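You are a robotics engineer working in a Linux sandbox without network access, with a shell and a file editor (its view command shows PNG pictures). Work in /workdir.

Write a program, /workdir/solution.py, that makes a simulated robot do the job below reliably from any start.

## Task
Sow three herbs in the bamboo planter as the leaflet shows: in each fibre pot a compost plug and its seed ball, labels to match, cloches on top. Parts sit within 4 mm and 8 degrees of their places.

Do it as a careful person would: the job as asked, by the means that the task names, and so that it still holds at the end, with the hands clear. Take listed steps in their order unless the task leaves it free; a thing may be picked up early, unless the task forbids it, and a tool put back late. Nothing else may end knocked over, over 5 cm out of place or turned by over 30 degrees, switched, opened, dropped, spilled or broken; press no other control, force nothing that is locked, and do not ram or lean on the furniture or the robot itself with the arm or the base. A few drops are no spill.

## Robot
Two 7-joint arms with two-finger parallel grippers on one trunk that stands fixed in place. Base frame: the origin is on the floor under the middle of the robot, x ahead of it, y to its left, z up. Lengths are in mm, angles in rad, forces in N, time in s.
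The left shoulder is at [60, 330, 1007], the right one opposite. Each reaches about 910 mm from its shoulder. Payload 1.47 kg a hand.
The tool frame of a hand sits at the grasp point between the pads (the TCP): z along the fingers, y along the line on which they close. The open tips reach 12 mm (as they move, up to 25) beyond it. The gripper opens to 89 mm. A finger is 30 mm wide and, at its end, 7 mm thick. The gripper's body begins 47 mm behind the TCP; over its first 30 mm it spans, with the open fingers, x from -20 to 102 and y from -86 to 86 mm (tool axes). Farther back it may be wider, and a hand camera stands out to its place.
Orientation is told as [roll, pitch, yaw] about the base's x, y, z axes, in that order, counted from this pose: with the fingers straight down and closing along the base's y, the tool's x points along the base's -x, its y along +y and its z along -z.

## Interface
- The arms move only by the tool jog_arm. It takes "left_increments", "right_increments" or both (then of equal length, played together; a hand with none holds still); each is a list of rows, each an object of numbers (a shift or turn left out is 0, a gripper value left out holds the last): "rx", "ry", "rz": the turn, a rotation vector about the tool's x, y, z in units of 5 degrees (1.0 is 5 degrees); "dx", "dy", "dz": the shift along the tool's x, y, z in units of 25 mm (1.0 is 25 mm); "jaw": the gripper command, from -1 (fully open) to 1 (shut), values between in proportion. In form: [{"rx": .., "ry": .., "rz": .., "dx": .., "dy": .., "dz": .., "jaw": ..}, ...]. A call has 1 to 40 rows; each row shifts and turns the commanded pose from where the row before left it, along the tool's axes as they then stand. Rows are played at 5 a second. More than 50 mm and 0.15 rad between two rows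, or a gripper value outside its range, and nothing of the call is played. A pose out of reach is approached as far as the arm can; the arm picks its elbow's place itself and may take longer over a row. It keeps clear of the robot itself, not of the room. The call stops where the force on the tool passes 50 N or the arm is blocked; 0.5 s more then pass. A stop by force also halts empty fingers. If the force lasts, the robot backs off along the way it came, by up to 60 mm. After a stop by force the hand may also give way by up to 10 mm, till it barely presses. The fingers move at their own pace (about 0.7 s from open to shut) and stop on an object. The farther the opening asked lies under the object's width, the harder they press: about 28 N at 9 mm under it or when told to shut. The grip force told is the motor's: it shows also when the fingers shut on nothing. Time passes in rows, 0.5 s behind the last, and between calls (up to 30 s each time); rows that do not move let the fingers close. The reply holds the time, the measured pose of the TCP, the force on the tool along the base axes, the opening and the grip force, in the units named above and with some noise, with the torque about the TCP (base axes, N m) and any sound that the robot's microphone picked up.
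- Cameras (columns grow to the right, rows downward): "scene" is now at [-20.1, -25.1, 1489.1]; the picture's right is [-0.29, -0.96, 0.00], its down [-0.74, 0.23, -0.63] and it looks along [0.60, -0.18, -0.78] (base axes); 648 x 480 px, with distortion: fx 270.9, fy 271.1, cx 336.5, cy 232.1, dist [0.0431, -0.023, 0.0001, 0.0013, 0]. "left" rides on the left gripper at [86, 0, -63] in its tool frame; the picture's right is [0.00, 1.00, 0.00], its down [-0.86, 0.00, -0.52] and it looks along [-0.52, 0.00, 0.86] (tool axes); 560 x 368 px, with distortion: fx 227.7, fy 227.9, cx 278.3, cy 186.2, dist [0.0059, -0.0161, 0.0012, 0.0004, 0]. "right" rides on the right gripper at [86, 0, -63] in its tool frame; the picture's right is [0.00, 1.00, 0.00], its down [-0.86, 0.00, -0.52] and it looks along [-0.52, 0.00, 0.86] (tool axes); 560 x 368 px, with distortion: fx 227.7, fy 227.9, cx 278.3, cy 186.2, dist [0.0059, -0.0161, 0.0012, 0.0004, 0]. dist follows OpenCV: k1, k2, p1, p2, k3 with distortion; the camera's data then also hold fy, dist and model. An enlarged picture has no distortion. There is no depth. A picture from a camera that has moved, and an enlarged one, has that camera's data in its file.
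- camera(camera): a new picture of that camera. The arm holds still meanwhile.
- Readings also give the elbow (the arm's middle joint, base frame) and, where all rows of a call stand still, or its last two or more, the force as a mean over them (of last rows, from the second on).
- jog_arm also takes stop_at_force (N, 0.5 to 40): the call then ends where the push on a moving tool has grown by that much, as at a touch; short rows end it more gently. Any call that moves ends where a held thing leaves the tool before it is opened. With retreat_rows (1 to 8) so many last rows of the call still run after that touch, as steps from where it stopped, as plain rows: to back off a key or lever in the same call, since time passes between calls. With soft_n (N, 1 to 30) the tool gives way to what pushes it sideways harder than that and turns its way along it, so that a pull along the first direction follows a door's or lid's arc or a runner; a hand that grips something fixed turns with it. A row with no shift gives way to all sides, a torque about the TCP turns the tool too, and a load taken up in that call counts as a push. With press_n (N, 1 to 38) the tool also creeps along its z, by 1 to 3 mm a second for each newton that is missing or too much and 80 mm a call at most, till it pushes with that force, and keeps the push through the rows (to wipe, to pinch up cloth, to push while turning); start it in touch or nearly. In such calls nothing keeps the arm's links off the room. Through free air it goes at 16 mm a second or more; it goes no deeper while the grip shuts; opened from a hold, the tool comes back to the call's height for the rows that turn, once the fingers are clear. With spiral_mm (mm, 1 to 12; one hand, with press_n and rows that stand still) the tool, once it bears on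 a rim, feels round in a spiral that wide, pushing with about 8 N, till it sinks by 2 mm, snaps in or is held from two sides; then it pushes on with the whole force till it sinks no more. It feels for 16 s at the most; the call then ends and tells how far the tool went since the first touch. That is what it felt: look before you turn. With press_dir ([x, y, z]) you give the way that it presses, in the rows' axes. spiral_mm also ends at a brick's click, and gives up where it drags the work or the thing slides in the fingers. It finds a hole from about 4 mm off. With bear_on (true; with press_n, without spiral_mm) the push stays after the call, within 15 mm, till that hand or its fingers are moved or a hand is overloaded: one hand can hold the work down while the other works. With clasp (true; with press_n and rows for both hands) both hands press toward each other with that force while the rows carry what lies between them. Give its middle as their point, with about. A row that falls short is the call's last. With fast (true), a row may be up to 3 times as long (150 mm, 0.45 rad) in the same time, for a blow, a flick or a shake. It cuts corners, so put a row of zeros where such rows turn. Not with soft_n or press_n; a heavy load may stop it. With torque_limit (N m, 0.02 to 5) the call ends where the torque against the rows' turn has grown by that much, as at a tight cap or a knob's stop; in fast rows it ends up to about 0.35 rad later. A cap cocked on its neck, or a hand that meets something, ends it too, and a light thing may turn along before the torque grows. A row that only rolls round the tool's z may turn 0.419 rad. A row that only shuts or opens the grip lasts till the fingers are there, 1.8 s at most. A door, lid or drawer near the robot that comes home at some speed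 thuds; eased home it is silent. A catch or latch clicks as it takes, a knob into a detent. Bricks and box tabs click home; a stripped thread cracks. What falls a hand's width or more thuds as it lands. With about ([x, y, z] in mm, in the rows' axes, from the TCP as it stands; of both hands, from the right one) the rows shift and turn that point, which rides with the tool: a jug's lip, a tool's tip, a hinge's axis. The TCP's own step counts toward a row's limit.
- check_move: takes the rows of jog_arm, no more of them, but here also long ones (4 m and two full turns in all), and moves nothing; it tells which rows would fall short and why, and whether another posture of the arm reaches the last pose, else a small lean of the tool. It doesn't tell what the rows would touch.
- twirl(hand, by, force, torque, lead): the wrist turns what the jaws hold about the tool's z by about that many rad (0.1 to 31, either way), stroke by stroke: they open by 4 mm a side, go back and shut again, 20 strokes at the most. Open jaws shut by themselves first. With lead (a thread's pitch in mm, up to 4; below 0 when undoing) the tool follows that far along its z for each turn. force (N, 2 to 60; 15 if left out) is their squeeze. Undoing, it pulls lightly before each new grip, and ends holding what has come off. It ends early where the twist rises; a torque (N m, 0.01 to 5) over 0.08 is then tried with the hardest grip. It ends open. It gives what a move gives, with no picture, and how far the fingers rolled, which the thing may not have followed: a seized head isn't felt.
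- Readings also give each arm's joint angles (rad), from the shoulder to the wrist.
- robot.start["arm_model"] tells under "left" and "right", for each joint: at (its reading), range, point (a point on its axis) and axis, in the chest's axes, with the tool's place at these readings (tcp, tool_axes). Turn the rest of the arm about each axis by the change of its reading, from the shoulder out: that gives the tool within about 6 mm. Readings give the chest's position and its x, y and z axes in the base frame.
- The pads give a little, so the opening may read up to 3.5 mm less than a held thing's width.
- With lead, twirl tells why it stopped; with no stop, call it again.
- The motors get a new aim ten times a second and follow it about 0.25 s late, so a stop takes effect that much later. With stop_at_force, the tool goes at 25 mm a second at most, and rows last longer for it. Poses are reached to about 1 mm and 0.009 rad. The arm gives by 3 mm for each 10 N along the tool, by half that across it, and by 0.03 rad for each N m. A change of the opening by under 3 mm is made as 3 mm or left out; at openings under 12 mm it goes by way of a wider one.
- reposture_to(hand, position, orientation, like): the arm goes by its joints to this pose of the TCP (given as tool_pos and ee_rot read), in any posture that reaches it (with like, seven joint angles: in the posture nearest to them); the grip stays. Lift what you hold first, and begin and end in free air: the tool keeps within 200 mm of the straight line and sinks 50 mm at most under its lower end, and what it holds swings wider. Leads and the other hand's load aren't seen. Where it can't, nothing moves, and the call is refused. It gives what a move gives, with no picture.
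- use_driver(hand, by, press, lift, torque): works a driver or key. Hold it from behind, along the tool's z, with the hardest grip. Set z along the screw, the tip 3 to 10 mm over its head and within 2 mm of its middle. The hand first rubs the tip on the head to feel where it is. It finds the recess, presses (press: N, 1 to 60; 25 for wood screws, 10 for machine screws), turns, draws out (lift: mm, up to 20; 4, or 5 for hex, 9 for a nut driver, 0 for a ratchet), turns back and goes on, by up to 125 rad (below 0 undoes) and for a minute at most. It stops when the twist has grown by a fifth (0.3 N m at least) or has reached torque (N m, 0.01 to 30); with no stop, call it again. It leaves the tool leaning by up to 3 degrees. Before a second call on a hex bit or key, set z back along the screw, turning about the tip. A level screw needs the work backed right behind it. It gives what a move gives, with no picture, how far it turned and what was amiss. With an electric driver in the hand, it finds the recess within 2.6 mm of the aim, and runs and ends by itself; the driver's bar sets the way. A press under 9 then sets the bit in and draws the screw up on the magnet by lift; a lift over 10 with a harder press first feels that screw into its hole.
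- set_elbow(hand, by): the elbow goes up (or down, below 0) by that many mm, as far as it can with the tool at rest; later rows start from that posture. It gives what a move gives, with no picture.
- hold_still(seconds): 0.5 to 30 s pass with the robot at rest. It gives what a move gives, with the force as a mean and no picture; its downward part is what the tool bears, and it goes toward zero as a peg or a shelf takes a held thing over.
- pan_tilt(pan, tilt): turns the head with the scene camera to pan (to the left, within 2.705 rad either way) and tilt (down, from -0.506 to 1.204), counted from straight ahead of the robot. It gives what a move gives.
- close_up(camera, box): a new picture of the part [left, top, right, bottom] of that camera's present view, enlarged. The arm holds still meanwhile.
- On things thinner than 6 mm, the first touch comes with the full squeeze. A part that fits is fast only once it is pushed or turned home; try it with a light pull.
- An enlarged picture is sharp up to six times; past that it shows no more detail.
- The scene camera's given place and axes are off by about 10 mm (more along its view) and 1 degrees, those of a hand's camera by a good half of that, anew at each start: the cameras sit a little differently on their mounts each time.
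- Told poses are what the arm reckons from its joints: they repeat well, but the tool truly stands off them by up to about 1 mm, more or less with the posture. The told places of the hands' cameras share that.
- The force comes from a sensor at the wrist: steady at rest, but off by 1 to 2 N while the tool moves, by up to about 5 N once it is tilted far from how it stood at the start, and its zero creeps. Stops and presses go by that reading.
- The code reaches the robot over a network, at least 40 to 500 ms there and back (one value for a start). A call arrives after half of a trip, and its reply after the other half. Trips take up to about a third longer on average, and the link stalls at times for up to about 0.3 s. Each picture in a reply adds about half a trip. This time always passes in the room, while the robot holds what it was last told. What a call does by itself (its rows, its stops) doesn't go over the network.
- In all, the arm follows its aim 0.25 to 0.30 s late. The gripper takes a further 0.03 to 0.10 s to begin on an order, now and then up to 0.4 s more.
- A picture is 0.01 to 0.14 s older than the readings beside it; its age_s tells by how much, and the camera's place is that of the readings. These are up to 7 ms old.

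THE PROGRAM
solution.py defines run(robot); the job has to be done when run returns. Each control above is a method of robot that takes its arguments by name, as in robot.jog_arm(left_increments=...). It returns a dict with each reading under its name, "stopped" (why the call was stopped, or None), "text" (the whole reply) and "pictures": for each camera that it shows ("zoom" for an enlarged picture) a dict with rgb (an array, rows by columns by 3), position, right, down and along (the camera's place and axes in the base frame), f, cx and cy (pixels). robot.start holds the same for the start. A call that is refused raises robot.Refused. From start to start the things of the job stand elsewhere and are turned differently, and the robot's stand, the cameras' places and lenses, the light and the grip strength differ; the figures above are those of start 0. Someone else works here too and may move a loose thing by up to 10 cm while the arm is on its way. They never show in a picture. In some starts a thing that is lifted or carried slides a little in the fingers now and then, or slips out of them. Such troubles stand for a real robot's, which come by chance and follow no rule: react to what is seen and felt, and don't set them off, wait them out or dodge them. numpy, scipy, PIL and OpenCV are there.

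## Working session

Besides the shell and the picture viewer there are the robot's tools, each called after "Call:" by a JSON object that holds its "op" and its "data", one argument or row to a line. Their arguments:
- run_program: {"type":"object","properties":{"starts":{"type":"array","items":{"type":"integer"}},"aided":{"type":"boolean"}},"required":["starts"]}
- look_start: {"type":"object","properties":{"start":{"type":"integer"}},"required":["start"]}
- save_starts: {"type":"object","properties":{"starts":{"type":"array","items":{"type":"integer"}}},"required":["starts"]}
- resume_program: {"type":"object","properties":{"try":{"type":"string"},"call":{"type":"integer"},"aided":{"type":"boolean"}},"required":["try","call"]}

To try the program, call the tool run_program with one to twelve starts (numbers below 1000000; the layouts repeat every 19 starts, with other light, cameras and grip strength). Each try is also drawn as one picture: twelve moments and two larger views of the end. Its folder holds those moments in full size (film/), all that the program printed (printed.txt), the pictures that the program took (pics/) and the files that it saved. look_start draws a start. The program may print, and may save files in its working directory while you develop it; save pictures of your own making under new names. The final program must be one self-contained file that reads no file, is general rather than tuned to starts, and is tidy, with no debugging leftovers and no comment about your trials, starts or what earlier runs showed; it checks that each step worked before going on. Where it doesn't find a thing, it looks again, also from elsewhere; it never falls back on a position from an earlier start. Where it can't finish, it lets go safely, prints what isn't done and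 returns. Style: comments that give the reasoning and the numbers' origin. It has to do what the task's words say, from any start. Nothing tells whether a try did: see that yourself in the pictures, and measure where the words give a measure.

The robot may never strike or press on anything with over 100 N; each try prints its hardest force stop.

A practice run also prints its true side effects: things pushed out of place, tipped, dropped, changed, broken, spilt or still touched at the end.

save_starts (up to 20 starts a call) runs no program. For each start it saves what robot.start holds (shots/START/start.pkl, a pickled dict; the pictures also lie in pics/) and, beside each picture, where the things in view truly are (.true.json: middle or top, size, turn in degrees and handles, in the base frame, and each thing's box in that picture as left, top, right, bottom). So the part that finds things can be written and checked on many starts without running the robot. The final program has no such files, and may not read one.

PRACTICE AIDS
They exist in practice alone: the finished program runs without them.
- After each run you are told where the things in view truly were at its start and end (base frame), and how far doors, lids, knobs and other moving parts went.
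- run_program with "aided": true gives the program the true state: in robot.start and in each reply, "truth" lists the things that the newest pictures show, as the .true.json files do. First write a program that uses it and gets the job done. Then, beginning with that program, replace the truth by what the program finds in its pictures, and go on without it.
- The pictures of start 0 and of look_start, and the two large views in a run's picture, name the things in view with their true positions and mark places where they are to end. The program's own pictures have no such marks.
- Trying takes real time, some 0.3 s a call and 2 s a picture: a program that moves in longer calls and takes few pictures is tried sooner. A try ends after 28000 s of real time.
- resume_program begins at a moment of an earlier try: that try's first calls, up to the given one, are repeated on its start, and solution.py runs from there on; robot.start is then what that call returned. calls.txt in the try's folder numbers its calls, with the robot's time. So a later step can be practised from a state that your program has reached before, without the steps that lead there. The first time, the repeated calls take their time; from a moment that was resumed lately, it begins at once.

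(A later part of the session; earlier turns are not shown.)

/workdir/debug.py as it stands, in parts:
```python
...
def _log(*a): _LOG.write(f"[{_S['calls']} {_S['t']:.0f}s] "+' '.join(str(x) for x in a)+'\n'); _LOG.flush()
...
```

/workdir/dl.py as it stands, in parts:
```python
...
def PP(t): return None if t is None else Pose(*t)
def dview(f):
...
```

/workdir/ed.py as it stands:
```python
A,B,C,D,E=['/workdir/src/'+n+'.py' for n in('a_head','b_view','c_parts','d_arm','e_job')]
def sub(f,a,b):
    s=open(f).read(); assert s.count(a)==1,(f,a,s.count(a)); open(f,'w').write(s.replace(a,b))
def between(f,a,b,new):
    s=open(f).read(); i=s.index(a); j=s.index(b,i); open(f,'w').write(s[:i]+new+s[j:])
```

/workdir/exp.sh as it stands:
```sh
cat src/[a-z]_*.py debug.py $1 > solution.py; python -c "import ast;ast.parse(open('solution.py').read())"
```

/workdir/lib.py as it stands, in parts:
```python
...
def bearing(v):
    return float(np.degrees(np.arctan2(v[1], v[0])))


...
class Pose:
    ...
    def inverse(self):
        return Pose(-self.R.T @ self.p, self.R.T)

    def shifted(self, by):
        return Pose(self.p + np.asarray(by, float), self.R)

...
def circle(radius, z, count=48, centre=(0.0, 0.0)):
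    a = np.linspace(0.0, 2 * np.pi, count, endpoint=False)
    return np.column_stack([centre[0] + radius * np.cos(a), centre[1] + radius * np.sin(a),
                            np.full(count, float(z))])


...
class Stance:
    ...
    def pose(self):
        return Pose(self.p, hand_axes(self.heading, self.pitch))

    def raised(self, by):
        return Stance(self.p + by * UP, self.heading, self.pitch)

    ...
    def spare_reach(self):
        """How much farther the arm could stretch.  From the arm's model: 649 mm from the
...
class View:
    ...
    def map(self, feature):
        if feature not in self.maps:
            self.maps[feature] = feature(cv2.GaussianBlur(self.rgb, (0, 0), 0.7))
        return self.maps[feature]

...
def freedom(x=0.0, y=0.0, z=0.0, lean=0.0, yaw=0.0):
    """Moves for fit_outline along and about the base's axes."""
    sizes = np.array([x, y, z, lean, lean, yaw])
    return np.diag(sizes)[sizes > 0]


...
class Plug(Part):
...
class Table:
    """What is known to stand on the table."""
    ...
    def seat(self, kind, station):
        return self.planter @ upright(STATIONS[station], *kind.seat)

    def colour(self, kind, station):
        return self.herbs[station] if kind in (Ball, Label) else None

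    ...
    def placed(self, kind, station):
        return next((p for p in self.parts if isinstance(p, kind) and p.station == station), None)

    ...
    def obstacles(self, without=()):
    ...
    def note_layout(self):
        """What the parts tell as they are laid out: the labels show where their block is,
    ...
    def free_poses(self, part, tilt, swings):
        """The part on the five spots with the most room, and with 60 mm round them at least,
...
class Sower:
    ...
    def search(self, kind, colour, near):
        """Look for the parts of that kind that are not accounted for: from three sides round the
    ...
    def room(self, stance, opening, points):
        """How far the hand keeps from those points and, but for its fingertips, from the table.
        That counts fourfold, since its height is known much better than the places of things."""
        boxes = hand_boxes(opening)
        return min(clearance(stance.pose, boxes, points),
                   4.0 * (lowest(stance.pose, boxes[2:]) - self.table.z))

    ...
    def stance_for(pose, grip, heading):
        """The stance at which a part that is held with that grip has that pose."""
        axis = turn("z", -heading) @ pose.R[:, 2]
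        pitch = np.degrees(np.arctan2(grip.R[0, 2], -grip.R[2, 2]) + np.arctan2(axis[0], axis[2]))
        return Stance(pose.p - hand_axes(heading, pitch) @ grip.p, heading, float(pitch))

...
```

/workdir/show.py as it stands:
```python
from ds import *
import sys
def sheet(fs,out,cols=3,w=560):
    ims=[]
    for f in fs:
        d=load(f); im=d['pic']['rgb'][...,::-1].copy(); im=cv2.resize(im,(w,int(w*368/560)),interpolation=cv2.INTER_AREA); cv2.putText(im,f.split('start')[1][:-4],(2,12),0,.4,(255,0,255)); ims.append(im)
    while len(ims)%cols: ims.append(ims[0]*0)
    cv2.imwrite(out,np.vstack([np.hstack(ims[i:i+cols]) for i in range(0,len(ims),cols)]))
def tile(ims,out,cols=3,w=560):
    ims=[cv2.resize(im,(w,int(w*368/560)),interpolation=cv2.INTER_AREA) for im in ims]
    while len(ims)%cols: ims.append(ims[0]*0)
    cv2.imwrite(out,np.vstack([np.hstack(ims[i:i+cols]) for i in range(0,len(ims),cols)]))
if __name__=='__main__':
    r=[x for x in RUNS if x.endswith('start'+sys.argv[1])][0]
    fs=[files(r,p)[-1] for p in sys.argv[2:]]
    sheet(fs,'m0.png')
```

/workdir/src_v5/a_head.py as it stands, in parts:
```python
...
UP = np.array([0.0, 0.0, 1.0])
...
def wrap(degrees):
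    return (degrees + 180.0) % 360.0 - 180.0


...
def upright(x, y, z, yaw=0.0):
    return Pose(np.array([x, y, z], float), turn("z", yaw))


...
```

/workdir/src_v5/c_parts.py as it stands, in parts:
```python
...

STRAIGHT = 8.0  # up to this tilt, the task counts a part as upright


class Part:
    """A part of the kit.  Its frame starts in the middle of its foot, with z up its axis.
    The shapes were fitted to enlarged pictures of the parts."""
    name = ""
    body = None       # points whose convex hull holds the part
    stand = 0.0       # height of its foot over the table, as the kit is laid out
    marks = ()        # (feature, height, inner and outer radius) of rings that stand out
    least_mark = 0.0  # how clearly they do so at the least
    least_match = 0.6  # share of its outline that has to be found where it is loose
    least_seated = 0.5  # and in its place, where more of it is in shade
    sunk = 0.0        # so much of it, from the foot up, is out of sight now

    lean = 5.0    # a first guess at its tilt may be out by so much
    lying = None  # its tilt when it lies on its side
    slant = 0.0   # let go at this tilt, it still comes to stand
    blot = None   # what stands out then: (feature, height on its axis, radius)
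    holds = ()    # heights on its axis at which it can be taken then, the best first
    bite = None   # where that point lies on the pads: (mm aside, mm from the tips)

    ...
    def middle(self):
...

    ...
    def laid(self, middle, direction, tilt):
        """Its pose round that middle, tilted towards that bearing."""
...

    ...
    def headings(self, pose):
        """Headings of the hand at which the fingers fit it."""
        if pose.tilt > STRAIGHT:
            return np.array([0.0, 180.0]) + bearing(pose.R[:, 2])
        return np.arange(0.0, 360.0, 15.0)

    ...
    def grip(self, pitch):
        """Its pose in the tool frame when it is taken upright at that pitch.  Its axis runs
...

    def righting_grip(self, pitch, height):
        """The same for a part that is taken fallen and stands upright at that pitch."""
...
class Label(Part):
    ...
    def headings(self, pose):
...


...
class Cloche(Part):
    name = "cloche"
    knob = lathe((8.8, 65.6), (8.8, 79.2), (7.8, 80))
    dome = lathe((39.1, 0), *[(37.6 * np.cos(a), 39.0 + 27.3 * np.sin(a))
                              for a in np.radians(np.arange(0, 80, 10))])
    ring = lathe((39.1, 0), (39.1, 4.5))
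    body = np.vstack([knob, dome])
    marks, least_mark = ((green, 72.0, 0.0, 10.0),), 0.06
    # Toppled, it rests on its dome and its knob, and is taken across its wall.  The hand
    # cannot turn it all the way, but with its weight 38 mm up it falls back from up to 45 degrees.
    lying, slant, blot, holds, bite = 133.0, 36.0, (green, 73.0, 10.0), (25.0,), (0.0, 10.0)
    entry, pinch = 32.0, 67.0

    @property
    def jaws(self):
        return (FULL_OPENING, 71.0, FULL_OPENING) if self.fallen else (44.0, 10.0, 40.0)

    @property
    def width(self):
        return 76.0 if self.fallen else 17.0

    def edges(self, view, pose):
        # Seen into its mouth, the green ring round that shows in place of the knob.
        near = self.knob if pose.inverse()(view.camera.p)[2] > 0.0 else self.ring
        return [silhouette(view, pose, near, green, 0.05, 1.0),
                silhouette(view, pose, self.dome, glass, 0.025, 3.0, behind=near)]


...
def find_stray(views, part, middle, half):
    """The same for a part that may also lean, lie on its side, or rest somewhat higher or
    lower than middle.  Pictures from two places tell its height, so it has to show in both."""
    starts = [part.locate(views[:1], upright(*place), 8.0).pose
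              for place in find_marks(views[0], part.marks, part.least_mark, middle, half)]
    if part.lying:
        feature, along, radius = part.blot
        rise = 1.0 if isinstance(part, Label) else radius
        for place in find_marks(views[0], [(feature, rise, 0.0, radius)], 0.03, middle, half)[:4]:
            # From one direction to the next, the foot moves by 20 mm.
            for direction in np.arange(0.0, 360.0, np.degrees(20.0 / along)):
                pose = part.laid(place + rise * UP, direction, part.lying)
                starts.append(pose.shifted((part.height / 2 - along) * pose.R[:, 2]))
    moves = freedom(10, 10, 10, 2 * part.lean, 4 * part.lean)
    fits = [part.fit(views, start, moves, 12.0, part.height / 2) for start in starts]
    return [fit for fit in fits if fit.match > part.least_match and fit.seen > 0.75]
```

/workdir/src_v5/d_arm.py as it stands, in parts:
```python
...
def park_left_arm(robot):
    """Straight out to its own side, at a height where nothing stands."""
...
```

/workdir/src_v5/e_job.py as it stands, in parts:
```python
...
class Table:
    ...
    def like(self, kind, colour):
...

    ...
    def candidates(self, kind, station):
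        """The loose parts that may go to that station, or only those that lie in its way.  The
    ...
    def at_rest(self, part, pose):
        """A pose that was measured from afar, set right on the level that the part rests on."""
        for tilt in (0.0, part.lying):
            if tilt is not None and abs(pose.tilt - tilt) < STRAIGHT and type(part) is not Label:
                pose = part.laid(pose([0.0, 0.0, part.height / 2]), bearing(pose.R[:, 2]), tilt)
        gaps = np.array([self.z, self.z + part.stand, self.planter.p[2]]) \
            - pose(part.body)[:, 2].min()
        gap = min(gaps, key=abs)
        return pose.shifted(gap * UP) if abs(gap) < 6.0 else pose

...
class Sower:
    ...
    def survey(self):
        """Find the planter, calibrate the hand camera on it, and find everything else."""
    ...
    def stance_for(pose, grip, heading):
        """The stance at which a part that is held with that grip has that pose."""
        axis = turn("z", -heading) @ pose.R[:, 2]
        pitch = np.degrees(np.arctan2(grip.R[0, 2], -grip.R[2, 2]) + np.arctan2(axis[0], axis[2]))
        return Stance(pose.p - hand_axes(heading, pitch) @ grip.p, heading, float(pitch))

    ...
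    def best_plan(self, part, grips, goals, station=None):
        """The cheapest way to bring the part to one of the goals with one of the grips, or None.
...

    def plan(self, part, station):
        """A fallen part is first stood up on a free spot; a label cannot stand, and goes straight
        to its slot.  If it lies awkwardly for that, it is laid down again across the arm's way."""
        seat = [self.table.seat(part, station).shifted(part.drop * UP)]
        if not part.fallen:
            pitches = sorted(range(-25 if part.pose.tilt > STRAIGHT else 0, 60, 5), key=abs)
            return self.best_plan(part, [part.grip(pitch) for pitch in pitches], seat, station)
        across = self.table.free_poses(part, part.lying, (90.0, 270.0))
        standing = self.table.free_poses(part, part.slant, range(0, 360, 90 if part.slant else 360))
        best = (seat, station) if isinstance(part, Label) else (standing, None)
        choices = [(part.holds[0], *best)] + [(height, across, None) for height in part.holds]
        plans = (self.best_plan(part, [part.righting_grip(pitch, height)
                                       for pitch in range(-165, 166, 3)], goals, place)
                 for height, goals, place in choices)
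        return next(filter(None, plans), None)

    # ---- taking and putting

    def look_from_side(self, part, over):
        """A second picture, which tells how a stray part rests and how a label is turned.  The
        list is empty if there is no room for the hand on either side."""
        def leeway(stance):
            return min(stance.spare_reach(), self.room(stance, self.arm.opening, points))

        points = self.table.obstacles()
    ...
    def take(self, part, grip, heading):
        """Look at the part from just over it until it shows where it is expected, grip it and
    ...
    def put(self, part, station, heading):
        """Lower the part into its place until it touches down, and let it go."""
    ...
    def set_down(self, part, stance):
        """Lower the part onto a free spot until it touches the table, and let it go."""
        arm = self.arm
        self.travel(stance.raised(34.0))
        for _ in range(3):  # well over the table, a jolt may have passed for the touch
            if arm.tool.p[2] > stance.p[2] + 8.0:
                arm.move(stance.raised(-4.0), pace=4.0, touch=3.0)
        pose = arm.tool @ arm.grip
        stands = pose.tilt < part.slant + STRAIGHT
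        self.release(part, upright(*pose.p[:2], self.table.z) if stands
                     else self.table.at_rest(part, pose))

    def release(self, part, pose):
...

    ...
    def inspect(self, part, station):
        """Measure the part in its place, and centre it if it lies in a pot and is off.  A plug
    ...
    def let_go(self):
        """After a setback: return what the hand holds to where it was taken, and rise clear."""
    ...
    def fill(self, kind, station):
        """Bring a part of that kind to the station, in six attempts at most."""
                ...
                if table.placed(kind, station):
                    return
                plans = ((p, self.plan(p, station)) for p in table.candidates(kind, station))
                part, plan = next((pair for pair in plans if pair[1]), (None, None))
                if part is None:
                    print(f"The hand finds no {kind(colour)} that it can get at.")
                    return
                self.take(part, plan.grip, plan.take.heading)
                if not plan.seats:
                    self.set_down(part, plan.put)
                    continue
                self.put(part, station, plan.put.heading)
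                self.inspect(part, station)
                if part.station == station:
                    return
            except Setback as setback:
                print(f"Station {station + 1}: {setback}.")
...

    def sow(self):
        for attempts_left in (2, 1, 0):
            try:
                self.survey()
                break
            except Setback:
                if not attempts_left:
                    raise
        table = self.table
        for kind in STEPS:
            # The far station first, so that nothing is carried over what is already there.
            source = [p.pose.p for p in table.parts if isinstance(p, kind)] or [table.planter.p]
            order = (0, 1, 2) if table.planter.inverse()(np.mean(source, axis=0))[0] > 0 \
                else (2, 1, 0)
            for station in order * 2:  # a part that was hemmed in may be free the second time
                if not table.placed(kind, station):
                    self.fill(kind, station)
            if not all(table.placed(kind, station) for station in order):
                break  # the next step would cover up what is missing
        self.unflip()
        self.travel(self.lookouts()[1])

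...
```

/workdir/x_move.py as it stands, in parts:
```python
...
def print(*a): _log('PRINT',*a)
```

```bash
cd /workdir && python - <<'EOF'
from ed import *
sub(C,'''    # Toppled, it rests on its dome and its knob, and is taken across its wall.  The hand
    # cannot turn it all the way, but with its weight 38 mm up it falls back from up to 45 degrees.
    lying, slant, blot, holds, bite = 133.0, 36.0, (green, 73.0, 10.0), (25.0,), (0.0, 10.0)
    entry, pinch = 32.0, 67.0
''','''    # Toppled, it rests on its dome and its knob, and is taken across its wall.  The hand cannot
    # turn it all the way back, but with its centre of mass about 38 mm up and its foot 39 mm
    # out, it rights itself from anything under 45 degrees.
    lying, slant, blot, holds, bite = 133.0, 36.0, (green, 73.0, 10.0), (25.0,), (0.0, 10.0)
    entry, pinch = 32.0, 67.0
''')
sub(C,'''        # Seen into its mouth, the green ring round that shows in place of the knob.
''','''        # From the side of its mouth, the dome hides the knob but the green ring shows.
''')
EOF
(echo "_SAB={'fibre pot':2,'compost plug':2};_SEED=4;_LO=4;_HI=9;_STOP='seed ball'"; cat x_sab.py) > x_tmp.py; sh exp.sh x_tmp.py
```

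```text
(no output)
```

Call:
{"op": "run_program", "data": {
  "starts": [2,6,11],
  "aided": true
}}

```text
start 2: the program ran to its end; ended at 462 s after 225 calls; force stops 0; side effects: none; picture: runs/056_start2/film.png
truly, at the start (base frame, mm): bamboo planter middle [650.0, -238.0, 757.0], turned -51.0 degrees; fibre pot middle [393.0, -155.0, 769.0], turned -65.0 degrees; compost plug middle [311.0, -63.0, 761.0], turned -13.0 degrees; red seed ball middle [531.0, -322.0, 761.0], turned -44.0 degrees; red basil label middle [626.0, -399.0, 794.0], turned -52.0 degrees; clear cloche middle [736.0, -513.0, 780.0], turned -48.0 degrees; fibre pot middle [475.0, -97.0, 769.0], turned -37.0 degrees; compost plug middle [407.0, -55.0, 761.0], turned -38.0 degrees; yellow seed ball middle [459.0, -253.0, 761.0], turned -44.0 degrees; yellow dill label middle [657.0, -438.0, 794.0], turned -52.0 degrees; clear cloche middle [848.0, -357.0, 780.0], turned -48.0 degrees; fibre pot middle [542.0, -25.0, 769.0], turned -34.0 degrees; compost plug middle [487.0, 55.0, 761.0], turned -9.0 degrees; blue seed ball middle [495.0, -288.0, 761.0], turned -44.0 degrees; blue parsley label middle [595.0, -360.0, 794.0], turned -52.0 degrees; clear cloche middle [867.0, -540.0, 780.0], turned -28.0 degrees
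truly, at the end (base frame, mm): bamboo planter middle [650.0, -238.0, 757.0], turned -51.0 degrees; fibre pot middle [586.0, -177.0, 777.0], turned -64.0 degrees; compost plug middle [698.0, -315.0, 772.0], turned -12.0 degrees; red seed ball middle [531.0, -322.0, 761.0], turned -44.0 degrees; red basil label middle [626.0, -399.0, 794.0], turned -52.0 degrees; clear cloche middle [736.0, -513.0, 780.0], turned -48.0 degrees; fibre pot middle [698.0, -314.0, 777.0], turned -32.0 degrees; compost plug middle [499.0, -212.0, 761.0], turned 69.0 degrees; yellow seed ball middle [459.0, -253.0, 761.0], turned -44.0 degrees; yellow dill label middle [657.0, -438.0, 794.0], turned -52.0 degrees; clear cloche middle [848.0, -357.0, 780.0], turned -48.0 degrees; fibre pot middle [643.0, -245.0, 777.0], turned -30.0 degrees; compost plug middle [643.0, -245.0, 772.0], turned -12.0 degrees; blue seed ball middle [495.0, -288.0, 761.0], turned -44.0 degrees; blue parsley label middle [595.0, -360.0, 794.0], turned -52.0 degrees; clear cloche middle [867.0, -540.0, 780.0], turned -28.0 degrees

start 6: the program ran to its end; ended at 994 s after 408 calls; force stops 0; side effects: none; picture: runs/056_start6/film.png
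truly, at the start (base frame, mm): bamboo planter middle [642.0, -233.0, 757.0], turned -33.0 degrees; fibre pot middle [408.0, -159.0, 769.0], turned -52.0 degrees; compost plug middle [311.0, -74.0, 761.0], turned -54.0 degrees; red seed ball middle [523.0, -292.0, 761.0], turned -43.0 degrees; red basil label middle [611.0, -388.0, 794.0], turned -47.0 degrees; clear cloche middle [761.0, -519.0, 780.0], turned -35.0 degrees; fibre pot middle [469.0, -92.0, 769.0], turned -43.0 degrees; compost plug middle [375.0, -39.0, 761.0], turned -60.0 degrees; yellow seed ball middle [450.0, -224.0, 761.0], turned -43.0 degrees; yellow dill label middle [644.0, -425.0, 794.0], turned -47.0 degrees; clear cloche middle [900.0, -318.0, 780.0], turned -34.0 degrees; fibre pot middle [526.0, -19.0, 769.0], turned -56.0 degrees; compost plug middle [444.0, 28.0, 761.0], turned -14.0 degrees; blue seed ball middle [486.0, -258.0, 761.0], turned -43.0 degrees; blue parsley label middle [577.0, -351.0, 794.0], turned -47.0 degrees; clear cloche middle [893.0, -490.0, 780.0], turned -41.0 degrees
truly, at the end (base frame, mm): bamboo planter middle [643.0, -232.0, 757.0], turned -33.0 degrees; fibre pot middle [637.0, -242.0, 777.0], turned -45.0 degrees; compost plug middle [636.0, -242.0, 772.0], turned -52.0 degrees; red seed ball middle [523.0, -292.0, 761.0], turned -43.0 degrees; red basil label middle [611.0, -388.0, 794.0], turned -47.0 degrees; clear cloche middle [761.0, -519.0, 780.0], turned -35.0 degrees; fibre pot middle [562.0, -194.0, 777.0], turned -165.0 degrees; compost plug middle [363.0, -117.0, 761.0], turned -105.0 degrees; yellow seed ball middle [450.0, -224.0, 761.0], turned -43.0 degrees; yellow dill label middle [644.0, -425.0, 794.0], turned -47.0 degrees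; clear cloche middle [900.0, -318.0, 780.0], turned -34.0 degrees; fibre pot middle [711.0, -291.0, 777.0], turned -165.0 degrees; compost plug middle [489.0, 55.0, 759.0], turned -14.0 degrees; blue seed ball middle [486.0, -258.0, 761.0], turned -43.0 degrees; blue parsley label middle [577.0, -351.0, 794.0], turned -47.0 degrees; clear cloche middle [893.0, -490.0, 780.0], turned -41.0 degrees

start 11: the program ran to its end; ended at 557 s after 249 calls; force stops 0; side effects: none; picture: runs/056_start11/film.png
truly, at the start (base frame, mm): bamboo planter middle [650.0, -212.0, 757.0], turned -49.0 degrees; fibre pot middle [417.0, -152.0, 769.0], turned -44.0 degrees; compost plug middle [360.0, 12.0, 761.0], turned -50.0 degrees; red seed ball middle [550.0, -283.0, 761.0], turned -49.0 degrees; red basil label middle [614.0, -384.0, 794.0], turned -45.0 degrees; clear cloche middle [742.0, -451.0, 780.0], turned -40.0 degrees; fibre pot middle [482.0, -105.0, 769.0], turned -45.0 degrees; compost plug middle [384.0, -65.0, 761.0], turned -51.0 degrees; yellow seed ball middle [484.0, -207.0, 761.0], turned -49.0 degrees; yellow dill label middle [649.0, -419.0, 794.0], turned -45.0 degrees; clear cloche middle [833.0, -375.0, 780.0], turned -32.0 degrees; fibre pot middle [543.0, -30.0, 769.0], turned -50.0 degrees; compost plug middle [451.0, 71.0, 761.0], turned -30.0 degrees; blue seed ball middle [517.0, -245.0, 761.0], turned -49.0 degrees; blue parsley label middle [578.0, -349.0, 794.0], turned -45.0 degrees; clear cloche middle [887.0, -526.0, 780.0], turned -57.0 degrees
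truly, at the end (base frame, mm): bamboo planter middle [650.0, -212.0, 757.0], turned -49.0 degrees; fibre pot middle [643.0, -219.0, 777.0], turned -44.0 degrees; compost plug middle [701.0, -287.0, 772.0], turned -52.0 degrees; red seed ball middle [550.0, -283.0, 761.0], turned -49.0 degrees; red basil label middle [614.0, -384.0, 794.0], turned -45.0 degrees; clear cloche middle [742.0, -451.0, 780.0], turned -40.0 degrees; fibre pot middle [585.0, -153.0, 777.0], turned -91.0 degrees; compost plug middle [580.0, -10.0, 758.0], turned 172.0 degrees; yellow seed ball middle [484.0, -207.0, 761.0], turned -49.0 degrees; yellow dill label middle [649.0, -419.0, 794.0], turned -45.0 degrees; clear cloche middle [833.0, -375.0, 780.0], turned -32.0 degrees; fibre pot middle [701.0, -286.0, 777.0], turned -57.0 degrees; compost plug middle [642.0, -218.0, 772.0], turned 32.0 degrees; blue seed ball middle [517.0, -245.0, 761.0], turned -49.0 degrees; blue parsley label middle [578.0, -349.0, 794.0], turned -45.0 degrees; clear cloche middle [887.0, -526.0, 780.0], turned -57.0 degrees
```

```bash
cd /workdir && python sm.py 056
```

```text
start11 n 15 pot:1.5/0 plug:1.4/1 centre 0 notdone 10
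      27:SAB | 29:3: fibre pot slipped out of fingers. | 40:Pot [ 629  -217  771] 0 | 46:3: fibre pot is not where it was. | 55:Pot [ 615 -209  778] 21 | 64:SAB | 66:3: fibre pot slipped out of fingers. | 76:Pot [ 588 -102   771] 0 | 98:2: fibre pot is not where it was. | 106:Pot [ 628 -214  764] 43 | 163:SAB | 165:3: compost plug slipped out of fingers. | 176:Plug [579 -30 752] 80 | 198:Plug [493  -9 752] 80 | 248:The hand finds no compost plug that it can get a
start2 n 15 pot:1.3/0 plug:0.8/1 centre 0 notdone 0
      27:SAB | 29:3: fibre pot slipped out of fingers. | 40:Pot [ 602  -220  772] 0 | 68:2: fibre pot slipped out of fingers. | 79:Pot [ 611 -178  772] 0 | 121:SAB | 123:3: compost plug slipped out of fingers. | 151:Plug [ 585 -175  749] 0 0 | 178:Plug [494 -50 753] 80
start6 n 15 pot:1.0/1 plug:1.0/0 centre 0 notdone 0
      29:SAB | 31:3: fibre pot slipped out of fingers. | 102:Pot [ 600 -107  759] 79 | 150:3: fibre pot is not in fingers as it should be. | 163:Pot [ 373 -154  759] 79 | 171:Pot [539  -2 759] 79 | 315:SAB | 317:3: compost plug slipped out of fingers. | 328:Plug [482  35  754] 80 | 359:Plug [ 709 -289  750] 0 2 | 377:1: hand was stopped on its way. | 408:Plug [ 562 -192  750] 0 0
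```

```bash
cd /workdir && grep -h "SEAT.*plug.*True\|STRAY True.*plug" runs/056_start[26]/log.txt | cut -c1-150; cat src/[a-z]_*.py > lib.py; cat > t_seat.py <<'EOF'
"try_seat for plugs and balls on all stored search pairs: match against whether it is really there"
from dl import *
import lib,sys,re
from multiprocessing import Pool
def job(a):
    f,g=a; out=[]
    d,v=dview(f); e,u=dview(g)
    T=lib.Table(PP(e['planter'])); T.parts=e['P']
    for st in range(3):
        if not T.placed(lib.Pot,st) or T.placed(lib.Cloche,st) or T.placed(lib.Ball,st): continue
        p=lib.Plug(); p.sunk=p.buried; seat=T.seat(p,st); there=bool(T.placed(lib.Plug,st))
        if there and e['truth']: there=any('plug' in t['name'] and np.linalg.norm(t['centre']-seat([0,0,21]))<6 for t in e['truth'])
        fit=max((p.fit([v,u],seat.shifted(by),lib.freedom(4,4,.5,2),5.0) for by in [np.zeros(3),*lib.circle(3.,0.,5)]),key=lambda f:f.match)
        if fit.seen>=.3: out.append((g,st,there,fit.match,fit.seen))
    return out
if __name__=='__main__':
    pairs=[]
    for run in sorted(glob.glob('runs/04[0-3]_*')+glob.glob('runs/056_*')):
        fs=sorted(glob.glob(run+'/*_search.pkl'))
        if 'start72' in run: continue
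        i=0
        while i+1<len(fs):
            if int(fs[i+1].split('/')[-1][:3])==int(fs[i].split('/')[-1][:3])+1: pairs.append((fs[i],fs[i+1])); i+=2
            else: i+=1
    R=sum(Pool(8).map(job,pairs),[]); pickle.dump(R,open('seat.pkl','wb'))
    for th in (True,False):
        m=np.array([r[3] for r in R if r[2]==th]); print(th,len(m),np.percentile(m,[0,5,25,50,75,95,100]).round(2))
    print([(r[0][5:-11],r[1],round(r[3],2),round(r[4],2)) for r in R if not r[2] and r[3]>.45])
EOF
python t_seat.py
```

```text
[151 316s]   SEAT 42 compost plug 0 True [-1.52  0.07] 0.1
[151 316s] STRAY True compost plug Plug [ 585.79 -175.76  749.52] 0 0 | est-true [86.77 36.2  10.02] tilt 180
[178 369s] STRAY True compost plug Plug [494.17 -50.26 753.59] 80 None | est-true [-0.48  1.42 -1.68] tilt 80
[195 402s]   SEAT 53 compost plug 2 True [ 0.4  -0.31] 0.8
[225 462s]   SEAT 59 compost plug 1 True [-0.45  0.62] 0.8
[328 823s] STRAY True compost plug Plug [482.27  35.3  754.41] 80 None | est-true [-0.55  0.55 -0.85] tilt 80
[359 890s]   SEAT 107 compost plug 2 True [-0.82  1.88] 0.0
[359 890s] STRAY True compost plug Plug [ 709.11 -289.34  750.35] 0 2 | est-true [ 346.1  -172.36   10.85] tilt 180
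[375 922s]   SEAT 111 compost plug 1 True [-0.4  -0.89] 0.5
[408 994s]   SEAT 122 compost plug 0 True [-0.34  1.21] 0.1
[408 994s] STRAY True compost plug Plug [ 562.07 -192.86  750.37] 0 0 | est-true [-73.9   49.1   -0.13] tilt 0
True 17 [0.83 0.85 0.92 0.94 0.96 0.99 1.  ]
False 67 [0.22 0.24 0.31 0.38 0.43 0.49 0.54]
[('056_start2/040', 2, 0.46, 1.0), ('056_start2/042', 0, 0.54, 1.0), ('056_start2/042', 1, 0.5, 1.0), ('056_start2/042', 2, 0.46, 1.0), ('056_start6/107', 0, 0.46, 0.99), ('056_start6/107', 2, 0.48, 0.39), ('056_start6/114', 0, 0.49, 0.96), ('056_start6/114', 2, 0.47, 1.0), ('056_start6/118', 0, 0.47, 1.0), ('056_start6/120', 0, 0.47, 0.87), ('056_start6/122', 0, 0.51, 1.0)]
```

```bash
cd /workdir && cat > t_seat2.py <<'EOF'
"seat matches for all kinds: inspect pictures (there), search pairs (there or not)"
from dl import *
import lib,sys,re
from multiprocessing import Pool
K=dict(Pot=lib.Pot,Plug=lib.Plug,Ball=lib.Ball,Label=lib.Label,Cloche=lib.Cloche)
def fitseat(T,kind,st,views):
    p=kind(T.colour(kind,st)); p.sunk=p.buried; seat=T.seat(p,st)
    return max((p.fit(views,seat.shifted(by),lib.freedom(4,4,.5,.4*p.lean),5.0) for by in [np.zeros(3),*lib.circle(3.,0.,5)]),key=lambda f:f.match)
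def job(a):
    out=[]; L=[dview(f) for f in a]; e=L[-1][0]; views=[v for _,v in L]
    T=lib.Table(PP(e['planter'])); T.parts=e['P']
    if len(a)==1:
        m=re.search(r'_([A-Za-z]+)(\d)_inspect',a[0])
        if m[1] in K: fit=fitseat(T,K[m[1]],int(m[2]),views); out.append((a[0],m[1],'inspect',fit.match))
        return out
    for st in range(3):
        nxt=next((k for k in K if not T.placed(K[k],st)),None)
        if nxt:
            fit=fitseat(T,K[nxt],st,views)
            if fit.seen>=.3: out.append((a[1],nxt,'absent',fit.match))
    return out
if __name__=='__main__':
    jobs=[(f,) for f in glob.glob('runs/043_*/*_inspect.pkl')+glob.glob('runs/039_*/*_inspect.pkl')]
    for run in sorted(glob.glob('runs/04[0-3]_*')+glob.glob('runs/05[56]_*')):
        fs=sorted(glob.glob(run+'/*_search.pkl'))[:40]; i=0
        while i+1<len(fs):
            if int(fs[i+1].split('/')[-1][:3])==int(fs[i].split('/')[-1][:3])+1: jobs.append((fs[i],fs[i+1])); i+=2
            else: i+=1
    R=sum(Pool(8).map(job,jobs),[])
    for k in K:
        for th in ('inspect','absent'):
            m=np.sort([r[3] for r in R if r[1]==k and r[2]==th])
            if len(m): print(k,th,len(m),'low',m[:4].round(2),'median',np.median(m).round(2),'high',m[-5:].round(2))
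EOF
python t_seat2.py; awk -F'[][ ]' '($2>=176 && $2<=202)' runs/056_start11/log.txt | grep -v "jaws\|SEAT\|planter" | cut -c1-200
```

```text
Pot inspect 39 low [0.85 0.86 0.88 0.88] median 0.91 high [0.94 0.94 0.95 0.95 0.96]
Pot absent 84 low [0.11 0.11 0.11 0.12] median 0.19 high [0.26 0.27 0.3  0.31 0.31]
Plug inspect 42 low [0.72 0.78 0.83 0.85] median 0.91 high [0.96 0.96 0.96 0.96 0.99]
Plug absent 46 low [0.22 0.22 0.22 0.24] median 0.36 high [0.44 0.46 0.46 0.5  0.54]
Ball inspect 39 low [0.72 0.78 0.79 0.79] median 0.9 high [1. 1. 1. 1. 1.]
Ball absent 14 low [0. 0. 0. 0.] median 0.1 high [0.33 0.38 0.43 0.48 0.64]
Label inspect 39 low [0.78 0.84 0.89 0.9 ] median 0.99 high [1. 1. 1. 1. 1.]
Label absent 88 low [0. 0. 0. 0.] median 0.0 high [0.24 0.29 0.3  0.82 1.  ]
Cloche inspect 38 low [0.86 0.86 0.87 0.88] median 0.94 high [1. 1. 1. 1. 1.]
Cloche absent 57 low [0.   0.06 0.07 0.07] median 0.11 high [0.2  0.2  0.22 0.22 0.23]
[176 402s] STRAY True compost plug Plug [579.42 -30.05 752.96] 80 None | est-true [-1.3   1.11 -1.3 ] tilt 80
[176 402s] PLAN compost plug 2 [451.  70. 738.] Plug tilt 0 take 135 0 put 135 0 [ 696. -289.  830.] True
[178 412s]   move [450.5  69.8 861.3] 135 0.0 top 940 {'pace': 40.0} err [-0.4 -0.1 -0.6] [-0.1 -0.1  0.2] q [ 0.5  0.4  0.4  1.8 -0.2  0.9  1.7] F [-0.6, -0.4, 0.1] 59.5 0.1 
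[179 414s]   move [450.5  69.8 821.3] 135 0.0 top 821 {'pace': 10.0, 'touch': 8.0} err [-0.5 -0.   0.4] [ 0.  -0.2  0.2] q [ 0.5  0.5  0.4  1.8 -0.2  0.8  1.7] F [-0.5, -0.4, 0.2] 59.5 0.0 
[180 414s]   fit 47 compost plug m 0.96 seen 1.00 d [-1.88  0.07  0.34] tilt 0.0 | est-true [-1.65  0.33 -1.26] tilt 0
[181 414s]   fit 48 compost plug m 0.97 seen 1.00 d [ 0.28 -0.02  0.3 ] tilt 0.0 | est-true [-1.48  0.1  -0.96] tilt 0
[182 418s]   move [449.5  71.1 796. ] 135 0.0 top 796 {'pace': 6.0, 'touch': 4.0} err [ 0.3  0.3 -0.4] [ 0.  -0.2  0.2] q [ 0.5  0.5  0.4  1.9 -0.3  0.8  1.8] F [-0.6, -0.6, 0.1] 59.5 0.1 
[184 421s]   move [449.8  71.4 829.7] 135 0.1 top 830 {'pace': 12.0} err [-0.1  0.1  0.4] [ 0.1 -0.1 -0. ] q [ 0.5  0.5  0.4  1.8 -0.2  0.9  1.7] F [-0.4, -0.6, -0.1] 43.8 11.9 
[185 424s] SABOTAGE compost plug 6
[187 427s] PRINT Station 3: the compost plug slipped out of the fingers.
[190 431s]   move [527.  -40.7 887.9] 135 0.0 top 888 {'pace': 15.0} err [ 0.1 -0.1  0. ] [-0.  0.  0.] q [ 0.3  0.4  0.3  1.8 -0.1  1.   1.4] F [-0.6, -0.5, 0.1] 51.4 0.0 
[191 436s]   move [ 594.  -258.6  947.9] 43 0 top 948 {'pace': 40.0} err [-0.2 -0.5  0. ] [ 0.1 -0.2  0. ] q [ 0.1  0.2 -0.   1.8  0.   1.1  2.5] F [-0.6, -0.4, 0.3] 51.4 0.1 
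[193 444s]   move [501.9 -14.9 947.8] 212 20.0 top 948 {'pace': 40.0} err [-0.1 -0.4  0. ] [-0.4 -0.  -0. ] q [ 0.3  0.1  0.4  2.2 -0.1  0.6  0.1] F [1.1, -1.0, -0.6] 51.4 0.0 
[194 445s]   move [501.9 -14.9 939.3] 212 20.0 top 939 {'pace': 10.0, 'touch': 8.0} err [-0.8  0.1 -0.9] [ 0.1 -0.  -0. ] q [ 0.3  0.1  0.4  2.2 -0.1  0.6  0.1] F [0.9, -0.9, -0.5] 51.4 0.0 
[197 450s]   move [538.7 -74.4 939.3] 212 20.0 top 939 {'pace': 40.0} err [ 0.2 -0.6  0.7] [-0.2  0.1 -0. ] q [ 0.2  0.1  0.3  2.2  0.   0.6 -0.1] F [1.1, -0.7, -0.6] 88.9 0.0 
[198 450s] STRAY True compost plug Plug [493.12  -9.23 752.96] 80 None | est-true [-1.35 -0.05 -2.3 ] tilt 80
[198 450s] PLAN compost plug 2 [360.  11. 738.] Plug tilt 0 take 135 0 put 135 0 [ 695. -289.  830.] True
[200 459s]   move [359.9  11.  861.3] 135 0.0 top 940 {'pace': 40.0} err [-0.3 -0.1  0.2] [-0.1 -0.1 -0. ] q [ 0.4  0.1  0.5  2.3 -0.1  0.8  1.7] F [-0.6, -0.5, 0.0] 59.5 0.0 
[201 462s]   move [359.9  11.  821.3] 135 0.0 top 821 {'pace': 10.0, 'touch': 8.0} err [-0.   0.7 -0. ] [-0.1 -0.1 -0. ] q [ 0.3  0.2  0.5  2.3 -0.2  0.7  1.8] F [-0.8, -0.5, 0.2] 59.5 0.1 
[202 462s]   fit 52 compost plug m 0.94 seen 1.00 d [-2.12 -0.41  0.32] tilt 0.0 | est-true [-1.74  0.33 -1.29] tilt 0
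```

```bash
cd /workdir && python - <<'EOF'
from ed import *
sub(C,"    least_seated = 0.5  # and in its place, where more of it is in shade\n","    least_seated = 0.66  # and in its place; the rings of an empty pot mimic half of a plug's\n")
EOF
sed -n '/^class Part/,/lean = /p' src/c_parts.py; cat src/[a-z]_*.py > lib.py; cat > t_plan.py <<'EOF'
from dl import *
import lib,sys
def state(run,idx=-1):
    fs=sorted(glob.glob(f'runs/{run}/*.pkl')); d,v=dview(fs[idx]); first=dview([f for f in fs if 'take' in f][0])[0]
    w=lib.Sower.__new__(lib.Sower); T=w.table=lib.Table(PP(d['planter'])); T.leaflet=PP(d['leaflet']); T.parts=first['P']; T.note_layout(); T.parts=d['P']
    return w
if __name__=='__main__':
    w=state('056_start11'); T=w.table; p=[q for q in T.parts if q.fallen][0]
    print(T.planter.inverse()(p.middle),T.leaflet.inverse()(p.middle),lib.bearing(p.pose.R[:,2]),T.leaflet.yaw,len(T.free_poses(p,80,[90])))
    pts=T.obstacles([p])
    for pitch in range(-120,121,20):
        g=p.righting_grip(pitch,38.)
        for h in p.headings(p.pose):
            s=w.stance_for(p.pose,g,h)
            if -38<s.pitch<66: print(pitch,round(h),round(s.pitch),round(s.spare_reach()),round(w.room(s,60,pts),1),round(w.room(s.raised(70),60,pts),1))
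EOF
python t_plan.py; ls runs/056_start11/film
```

```text
class Part:
    """A part of the kit.  Its frame starts in the middle of its foot, with z up its axis.
    The shapes were fitted to enlarged pictures of the parts."""
    name = ""
    body = None       # points whose convex hull holds the part
    stand = 0.0       # height of its foot over the table, as the kit is laid out
    marks = ()        # (feature, height, inner and outer radius) of rings that stand out
    least_mark = 0.0  # how clearly they do so at the least
    least_match = 0.6  # share of its outline that has to be found where it is loose
    least_seated = 0.66  # and in its place; the rings of an empty pot mimic half of a plug's
    sunk = 0.0        # so much of it, from the foot up, is out of sight now

    lean = 5.0    # a first guess at its tilt may be out by so much
[-199.52   79.24  -15.19] [-228.69  -17.3    18.81] 91.93065790921034 -31.263773788044293 5
-100 92 -20 147 0.0 20.4
-80 92 0 107 0.0 19.9
-60 92 20 54 0.0 12.0
-40 92 40 -2 0.0 0.0
-20 92 60 -57 0.0 0.0
60 272 -20 54 0.0 12.0
80 272 0 107 0.0 19.9
100 272 20 147 0.0 20.4
120 272 40 170 0.0 23.5
00_0s.png
01_27s.png
02_60s.png
03_88s.png
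04_121s.png
05_162s.png
06_196s.png
07_245s.png
08_305s.png
09_381s.png
10_475s.png
11_557s.png
```

```bash
cd /workdir && python - <<'EOF'
from ed import *
between(C,'''    body = None       # points''','''    lean = 5.0 ''','''    body = None          # points whose convex hull holds the part
    stand = 0.0          # height of its foot over the table, as the kit is laid out
    marks = ()           # (feature, height, inner and outer radius) of rings that stand out
    least_mark = 0.0     # how clearly they do so at the least
    least_match = 0.6    # share of its outline that has to be found where it is loose
    least_seated = 0.66  # and in its place; the rings in an empty pot mimic half of a plug's
    sunk = 0.0           # so much of it, from the foot up, is out of sight now

''')
sub(C,'''STRAIGHT = 8.0  # up to this tilt, the task counts a part as upright
''','''STRAIGHT = 8.0  # up to this tilt, the task counts a part as upright
UPTURNED = 180.0 - STRAIGHT
''')
sub(C,'''        if pose.tilt > STRAIGHT:
            return np.array([0.0, 180.0])''','''        if STRAIGHT < pose.tilt < UPTURNED:
            return np.array([0.0, 180.0])''')
sub(C,'''    """The same for a part that may also lean, lie on its side, or rest somewhat higher or
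    lower than middle.''','''    """The same for a part that may also lean, lie, stand on its head, or rest somewhat higher
    or lower than middle.''')
sub(C,'''                starts.append(pose.shifted((part.height / 2 - along) * pose.R[:, 2]))
''','''                starts.append(pose.shifted((part.height / 2 - along) * pose.R[:, 2]))
            if isinstance(part, (Pot, Plug)):
                starts.append(part.laid(place + part.height / 2 * UP, 0.0, 180.0))
''')
sub(E,"for tilt in (0.0, part.lying):","for tilt in (0.0, part.lying, 180.0):")
sub(E,"heading, pitch) @ grip.p, heading, float(pitch))","heading, pitch) @ grip.p, heading, float(wrap(pitch)))")
between(E,'''    def plan(self, part, station):''','''    # ---- taking and putting''','''    def plan(self, part, station):
        """A fallen part is first stood up on a free spot; a label cannot stand, and goes straight
        to its slot.  If it lies awkwardly for that, it is laid down again across the arm's way.
        One on its head is taken low and tipped 12 degrees past its balance, onto its side."""
        table, any_way = self.table, (0.0, 90.0, 180.0, 270.0)
        seat = [table.seat(part, station).shifted(part.drop * UP)]
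        if not part.fallen:
            pitches = sorted(range(-25 if part.pose.tilt > STRAIGHT else 0, 60, 5), key=abs)
            return self.best_plan(part, [part.grip(pitch) for pitch in pitches], seat, station)
        if part.pose.tilt > UPTURNED:
            height = part.height - part.bite[1] - 5.0
            choices = [(height, table.free_poses(part, 117.0, any_way), None)]
        else:
            standing = table.free_poses(part, part.slant, any_way if part.slant else (0.0,))
            across = table.free_poses(part, part.lying, (90.0, 270.0))
            best = (seat, station) if isinstance(part, Label) else (standing, None)
            choices = [(part.holds[0], *best)] + [(height, across, None) for height in part.holds]
        plans = (self.best_plan(part, [part.righting_grip(pitch, height)
                                       for pitch in range(-180, 180, 3)], goals, place)
                 for height, goals, place in choices)
        return next(filter(None, plans), None)

''')
sub(E,'''        pose = arm.tool @ arm.grip
        stands = pose.tilt < part.slant + STRAIGHT
        self.release(part, upright(*pose.p[:2], self.table.z) if stands
                     else self.table.at_rest(part, pose))
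''','''        self.release(part, arm.tool @ arm.grip)
''')
between(E,'''                if not plan.seats:''','''    def sow(self):''','''                if plan.seats:
                    self.put(part, station, plan.put.heading)
                    self.inspect(part, station)
                    if part.station == station:
                        return
                    continue
                self.set_down(part, plan.put)
            except Setback as setback:
                print(f"Station {station + 1}: {setback}.")
                self.let_go()
                self.shaken = True
            if part is not None:  # only a new search tells how it has come to rest
                table.parts.remove(part)
                last_seen = self.arm.tool.p

''')
EOF
awk 'length>100' src/*.py
cat > x_up.py <<'EOF'

# dev only: stand a pot and a plug on their heads, then let the program deal with them
import random as _rnd
def _exp(robot):
    rng=_rnd.Random(_SEED+int(robot.start['right_tool_pos'][0]*10))
    w=Sower(robot); park_left_arm(robot); w.survey(); arm,table=w.arm,w.table
    for kind in (Pot,Plug):
        w.fill(kind,2)
        for st in (1,0):
            try:
                for tilt in (kind.lying,160.):
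                    part=table.candidates(kind,st)[0] if tilt<100 else next((p for p in table.like(kind,None) if p.fallen),None)
                    if not part: break
                    G=[part.grip(q) for q in range(-25,40,5)] if tilt<100 else [part.righting_grip(q,part.holds[0]) for q in range(-180,180,3)]
                    goals=table.free_poses(part,75. if tilt<100 else tilt,(90.,270.)); rng.shuffle(goals)
                    plan=next(filter(None,(w.best_plan(part,G,[g]) for g in goals)),None)
                    if not plan: _log('PRINT set-up no plan'); break
                    w.take(part,plan.grip,plan.take.heading); w.set_down(part,plan.put); table.parts.remove(part)
                    if tilt<100: w.search(kind,None,arm.tool.p)
            except Setback as e: print('set-up',e); w.let_go(); table.parts.remove(part)
            robot.camera(camera='right')
            _log('SABOTAGE'); _log('TRUE',[(np.round(t['centre']).tolist(),round(t['tilt'])) for t in _S['truth'] if kind.name in t['name'] and t['tilt']>5])
            others=list(table.like(kind,None))
            Table.candidates=lambda s,k,st,_c=_CAND:[q for q in _c(s,k,st) if q not in others]
            w.fill(kind,st); Table.candidates=_CAND
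            _log('PRINT placed',bool(table.placed(kind,st)))
_CAND=Table.candidates
_run=_exp
EOF
(echo "_SEED=1"; cat x_up.py) > x_tmp.py; sh exp.sh x_tmp.py
```

```text
(no output)
```

Call:
{"op": "run_program", "data": {
  "starts": [3,8],
  "aided": true
}}

```text
start 3: the program ran to its end; ended at 752 s after 354 calls; force stops 0; side effects: none; picture: runs/057_start3/film.png
truly, at the start (base frame, mm): bamboo planter middle [659.0, -210.0, 757.0], turned -38.0 degrees; fibre pot middle [410.0, -175.0, 769.0], turned -47.0 degrees; compost plug middle [315.0, -103.0, 761.0], turned -37.0 degrees; red seed ball middle [547.0, -287.0, 761.0], turned -28.0 degrees; red basil label middle [650.0, -374.0, 794.0], turned -42.0 degrees; clear cloche middle [742.0, -470.0, 780.0], turned -43.0 degrees; fibre pot middle [481.0, -95.0, 769.0], turned -35.0 degrees; compost plug middle [379.0, -71.0, 761.0], turned -55.0 degrees; yellow seed ball middle [459.0, -239.0, 761.0], turned -28.0 degrees; yellow dill label middle [687.0, -407.0, 794.0], turned -42.0 degrees; clear cloche middle [803.0, -366.0, 780.0], turned -19.0 degrees; fibre pot middle [565.0, 23.0, 769.0], turned -71.0 degrees; compost plug middle [448.0, 67.0, 761.0], turned -58.0 degrees; blue seed ball middle [503.0, -263.0, 761.0], turned -28.0 degrees; blue parsley label middle [613.0, -340.0, 794.0], turned -42.0 degrees; clear cloche middle [895.0, -510.0, 780.0], turned -22.0 degrees
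truly, at the end (base frame, mm): bamboo planter middle [659.0, -210.0, 757.0], turned -38.0 degrees; fibre pot middle [652.0, -219.0, 777.0], turned -45.0 degrees; compost plug middle [470.0, 42.0, 759.0], turned 11.0 degrees; red seed ball middle [547.0, -287.0, 761.0], turned -28.0 degrees; red basil label middle [650.0, -374.0, 794.0], turned -42.0 degrees; clear cloche middle [742.0, -470.0, 780.0], turned -43.0 degrees; fibre pot middle [721.0, -274.0, 777.0], turned -34.0 degrees; compost plug middle [722.0, -274.0, 772.0], turned -88.0 degrees; yellow seed ball middle [459.0, -239.0, 761.0], turned -28.0 degrees; yellow dill label middle [687.0, -407.0, 794.0], turned -42.0 degrees; clear cloche middle [803.0, -366.0, 780.0], turned -19.0 degrees; fibre pot middle [583.0, -164.0, 777.0], turned -30.0 degrees; compost plug middle [652.0, -219.0, 772.0], turned 119.0 degrees; blue seed ball middle [503.0, -263.0, 761.0], turned -28.0 degrees; blue parsley label middle [613.0, -340.0, 794.0], turned -42.0 degrees; clear cloche middle [895.0, -510.0, 780.0], turned -22.0 degrees
set-up the fibre pot is not where it was
Station 1: the hand was stopped on its way.
Station 1: the hand was stopped on its way.
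Station 1: the hand was stopped on its way.
Station 1: the hand was stopped on its way.
Station 1: the hand was stopped on its way.

start 8: the program ran to its end; ended at 874 s after 427 calls; force stops 0; side effects: none; picture: runs/057_start8/film.png
truly, at the start (base frame, mm): bamboo planter middle [659.0, -216.0, 757.0], turned -43.0 degrees; fibre pot middle [388.0, -172.0, 769.0], turned -46.0 degrees; compost plug middle [347.0, -93.0, 761.0], turned -31.0 degrees; red seed ball middle [552.0, -273.0, 761.0], turned -42.0 degrees; red basil label middle [654.0, -378.0, 794.0], turned -42.0 degrees; clear cloche middle [751.0, -473.0, 780.0], turned -46.0 degrees; fibre pot middle [492.0, -104.0, 769.0], turned -38.0 degrees; compost plug middle [401.0, -52.0, 761.0], turned -40.0 degrees; yellow seed ball middle [478.0, -207.0, 761.0], turned -42.0 degrees; yellow dill label middle [691.0, -411.0, 794.0], turned -42.0 degrees; clear cloche middle [883.0, -345.0, 780.0], turned -69.0 degrees; fibre pot middle [539.0, -25.0, 769.0], turned -60.0 degrees; compost plug middle [466.0, 55.0, 761.0], turned -60.0 degrees; blue seed ball middle [515.0, -240.0, 761.0], turned -42.0 degrees; blue parsley label middle [617.0, -344.0, 794.0], turned -42.0 degrees; clear cloche middle [849.0, -520.0, 780.0], turned -31.0 degrees
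truly, at the end (base frame, mm): bamboo planter middle [659.0, -216.0, 757.0], turned -43.0 degrees; fibre pot middle [587.0, -163.0, 777.0], turned 120.0 degrees; compost plug middle [652.0, -224.0, 772.0], turned 177.0 degrees; red seed ball middle [552.0, -273.0, 761.0], turned -42.0 degrees; red basil label middle [654.0, -378.0, 794.0], turned -42.0 degrees; clear cloche middle [751.0, -473.0, 780.0], turned -46.0 degrees; fibre pot middle [715.0, -284.0, 777.0], turned -23.0 degrees; compost plug middle [715.0, -286.0, 772.0], turned -90.0 degrees; yellow seed ball middle [478.0, -207.0, 761.0], turned -42.0 degrees; yellow dill label middle [691.0, -411.0, 794.0], turned -42.0 degrees; clear cloche middle [883.0, -345.0, 780.0], turned -69.0 degrees; fibre pot middle [651.0, -223.0, 777.0], turned -45.0 degrees; compost plug middle [589.0, -163.0, 772.0], turned 150.0 degrees; blue seed ball middle [515.0, -240.0, 761.0], turned -42.0 degrees; blue parsley label middle [617.0, -344.0, 794.0], turned -42.0 degrees; clear cloche middle [849.0, -520.0, 780.0], turned -31.0 degrees
set-up the fibre pot is not where it was
Station 2: the fibre pot is not where it was.
```

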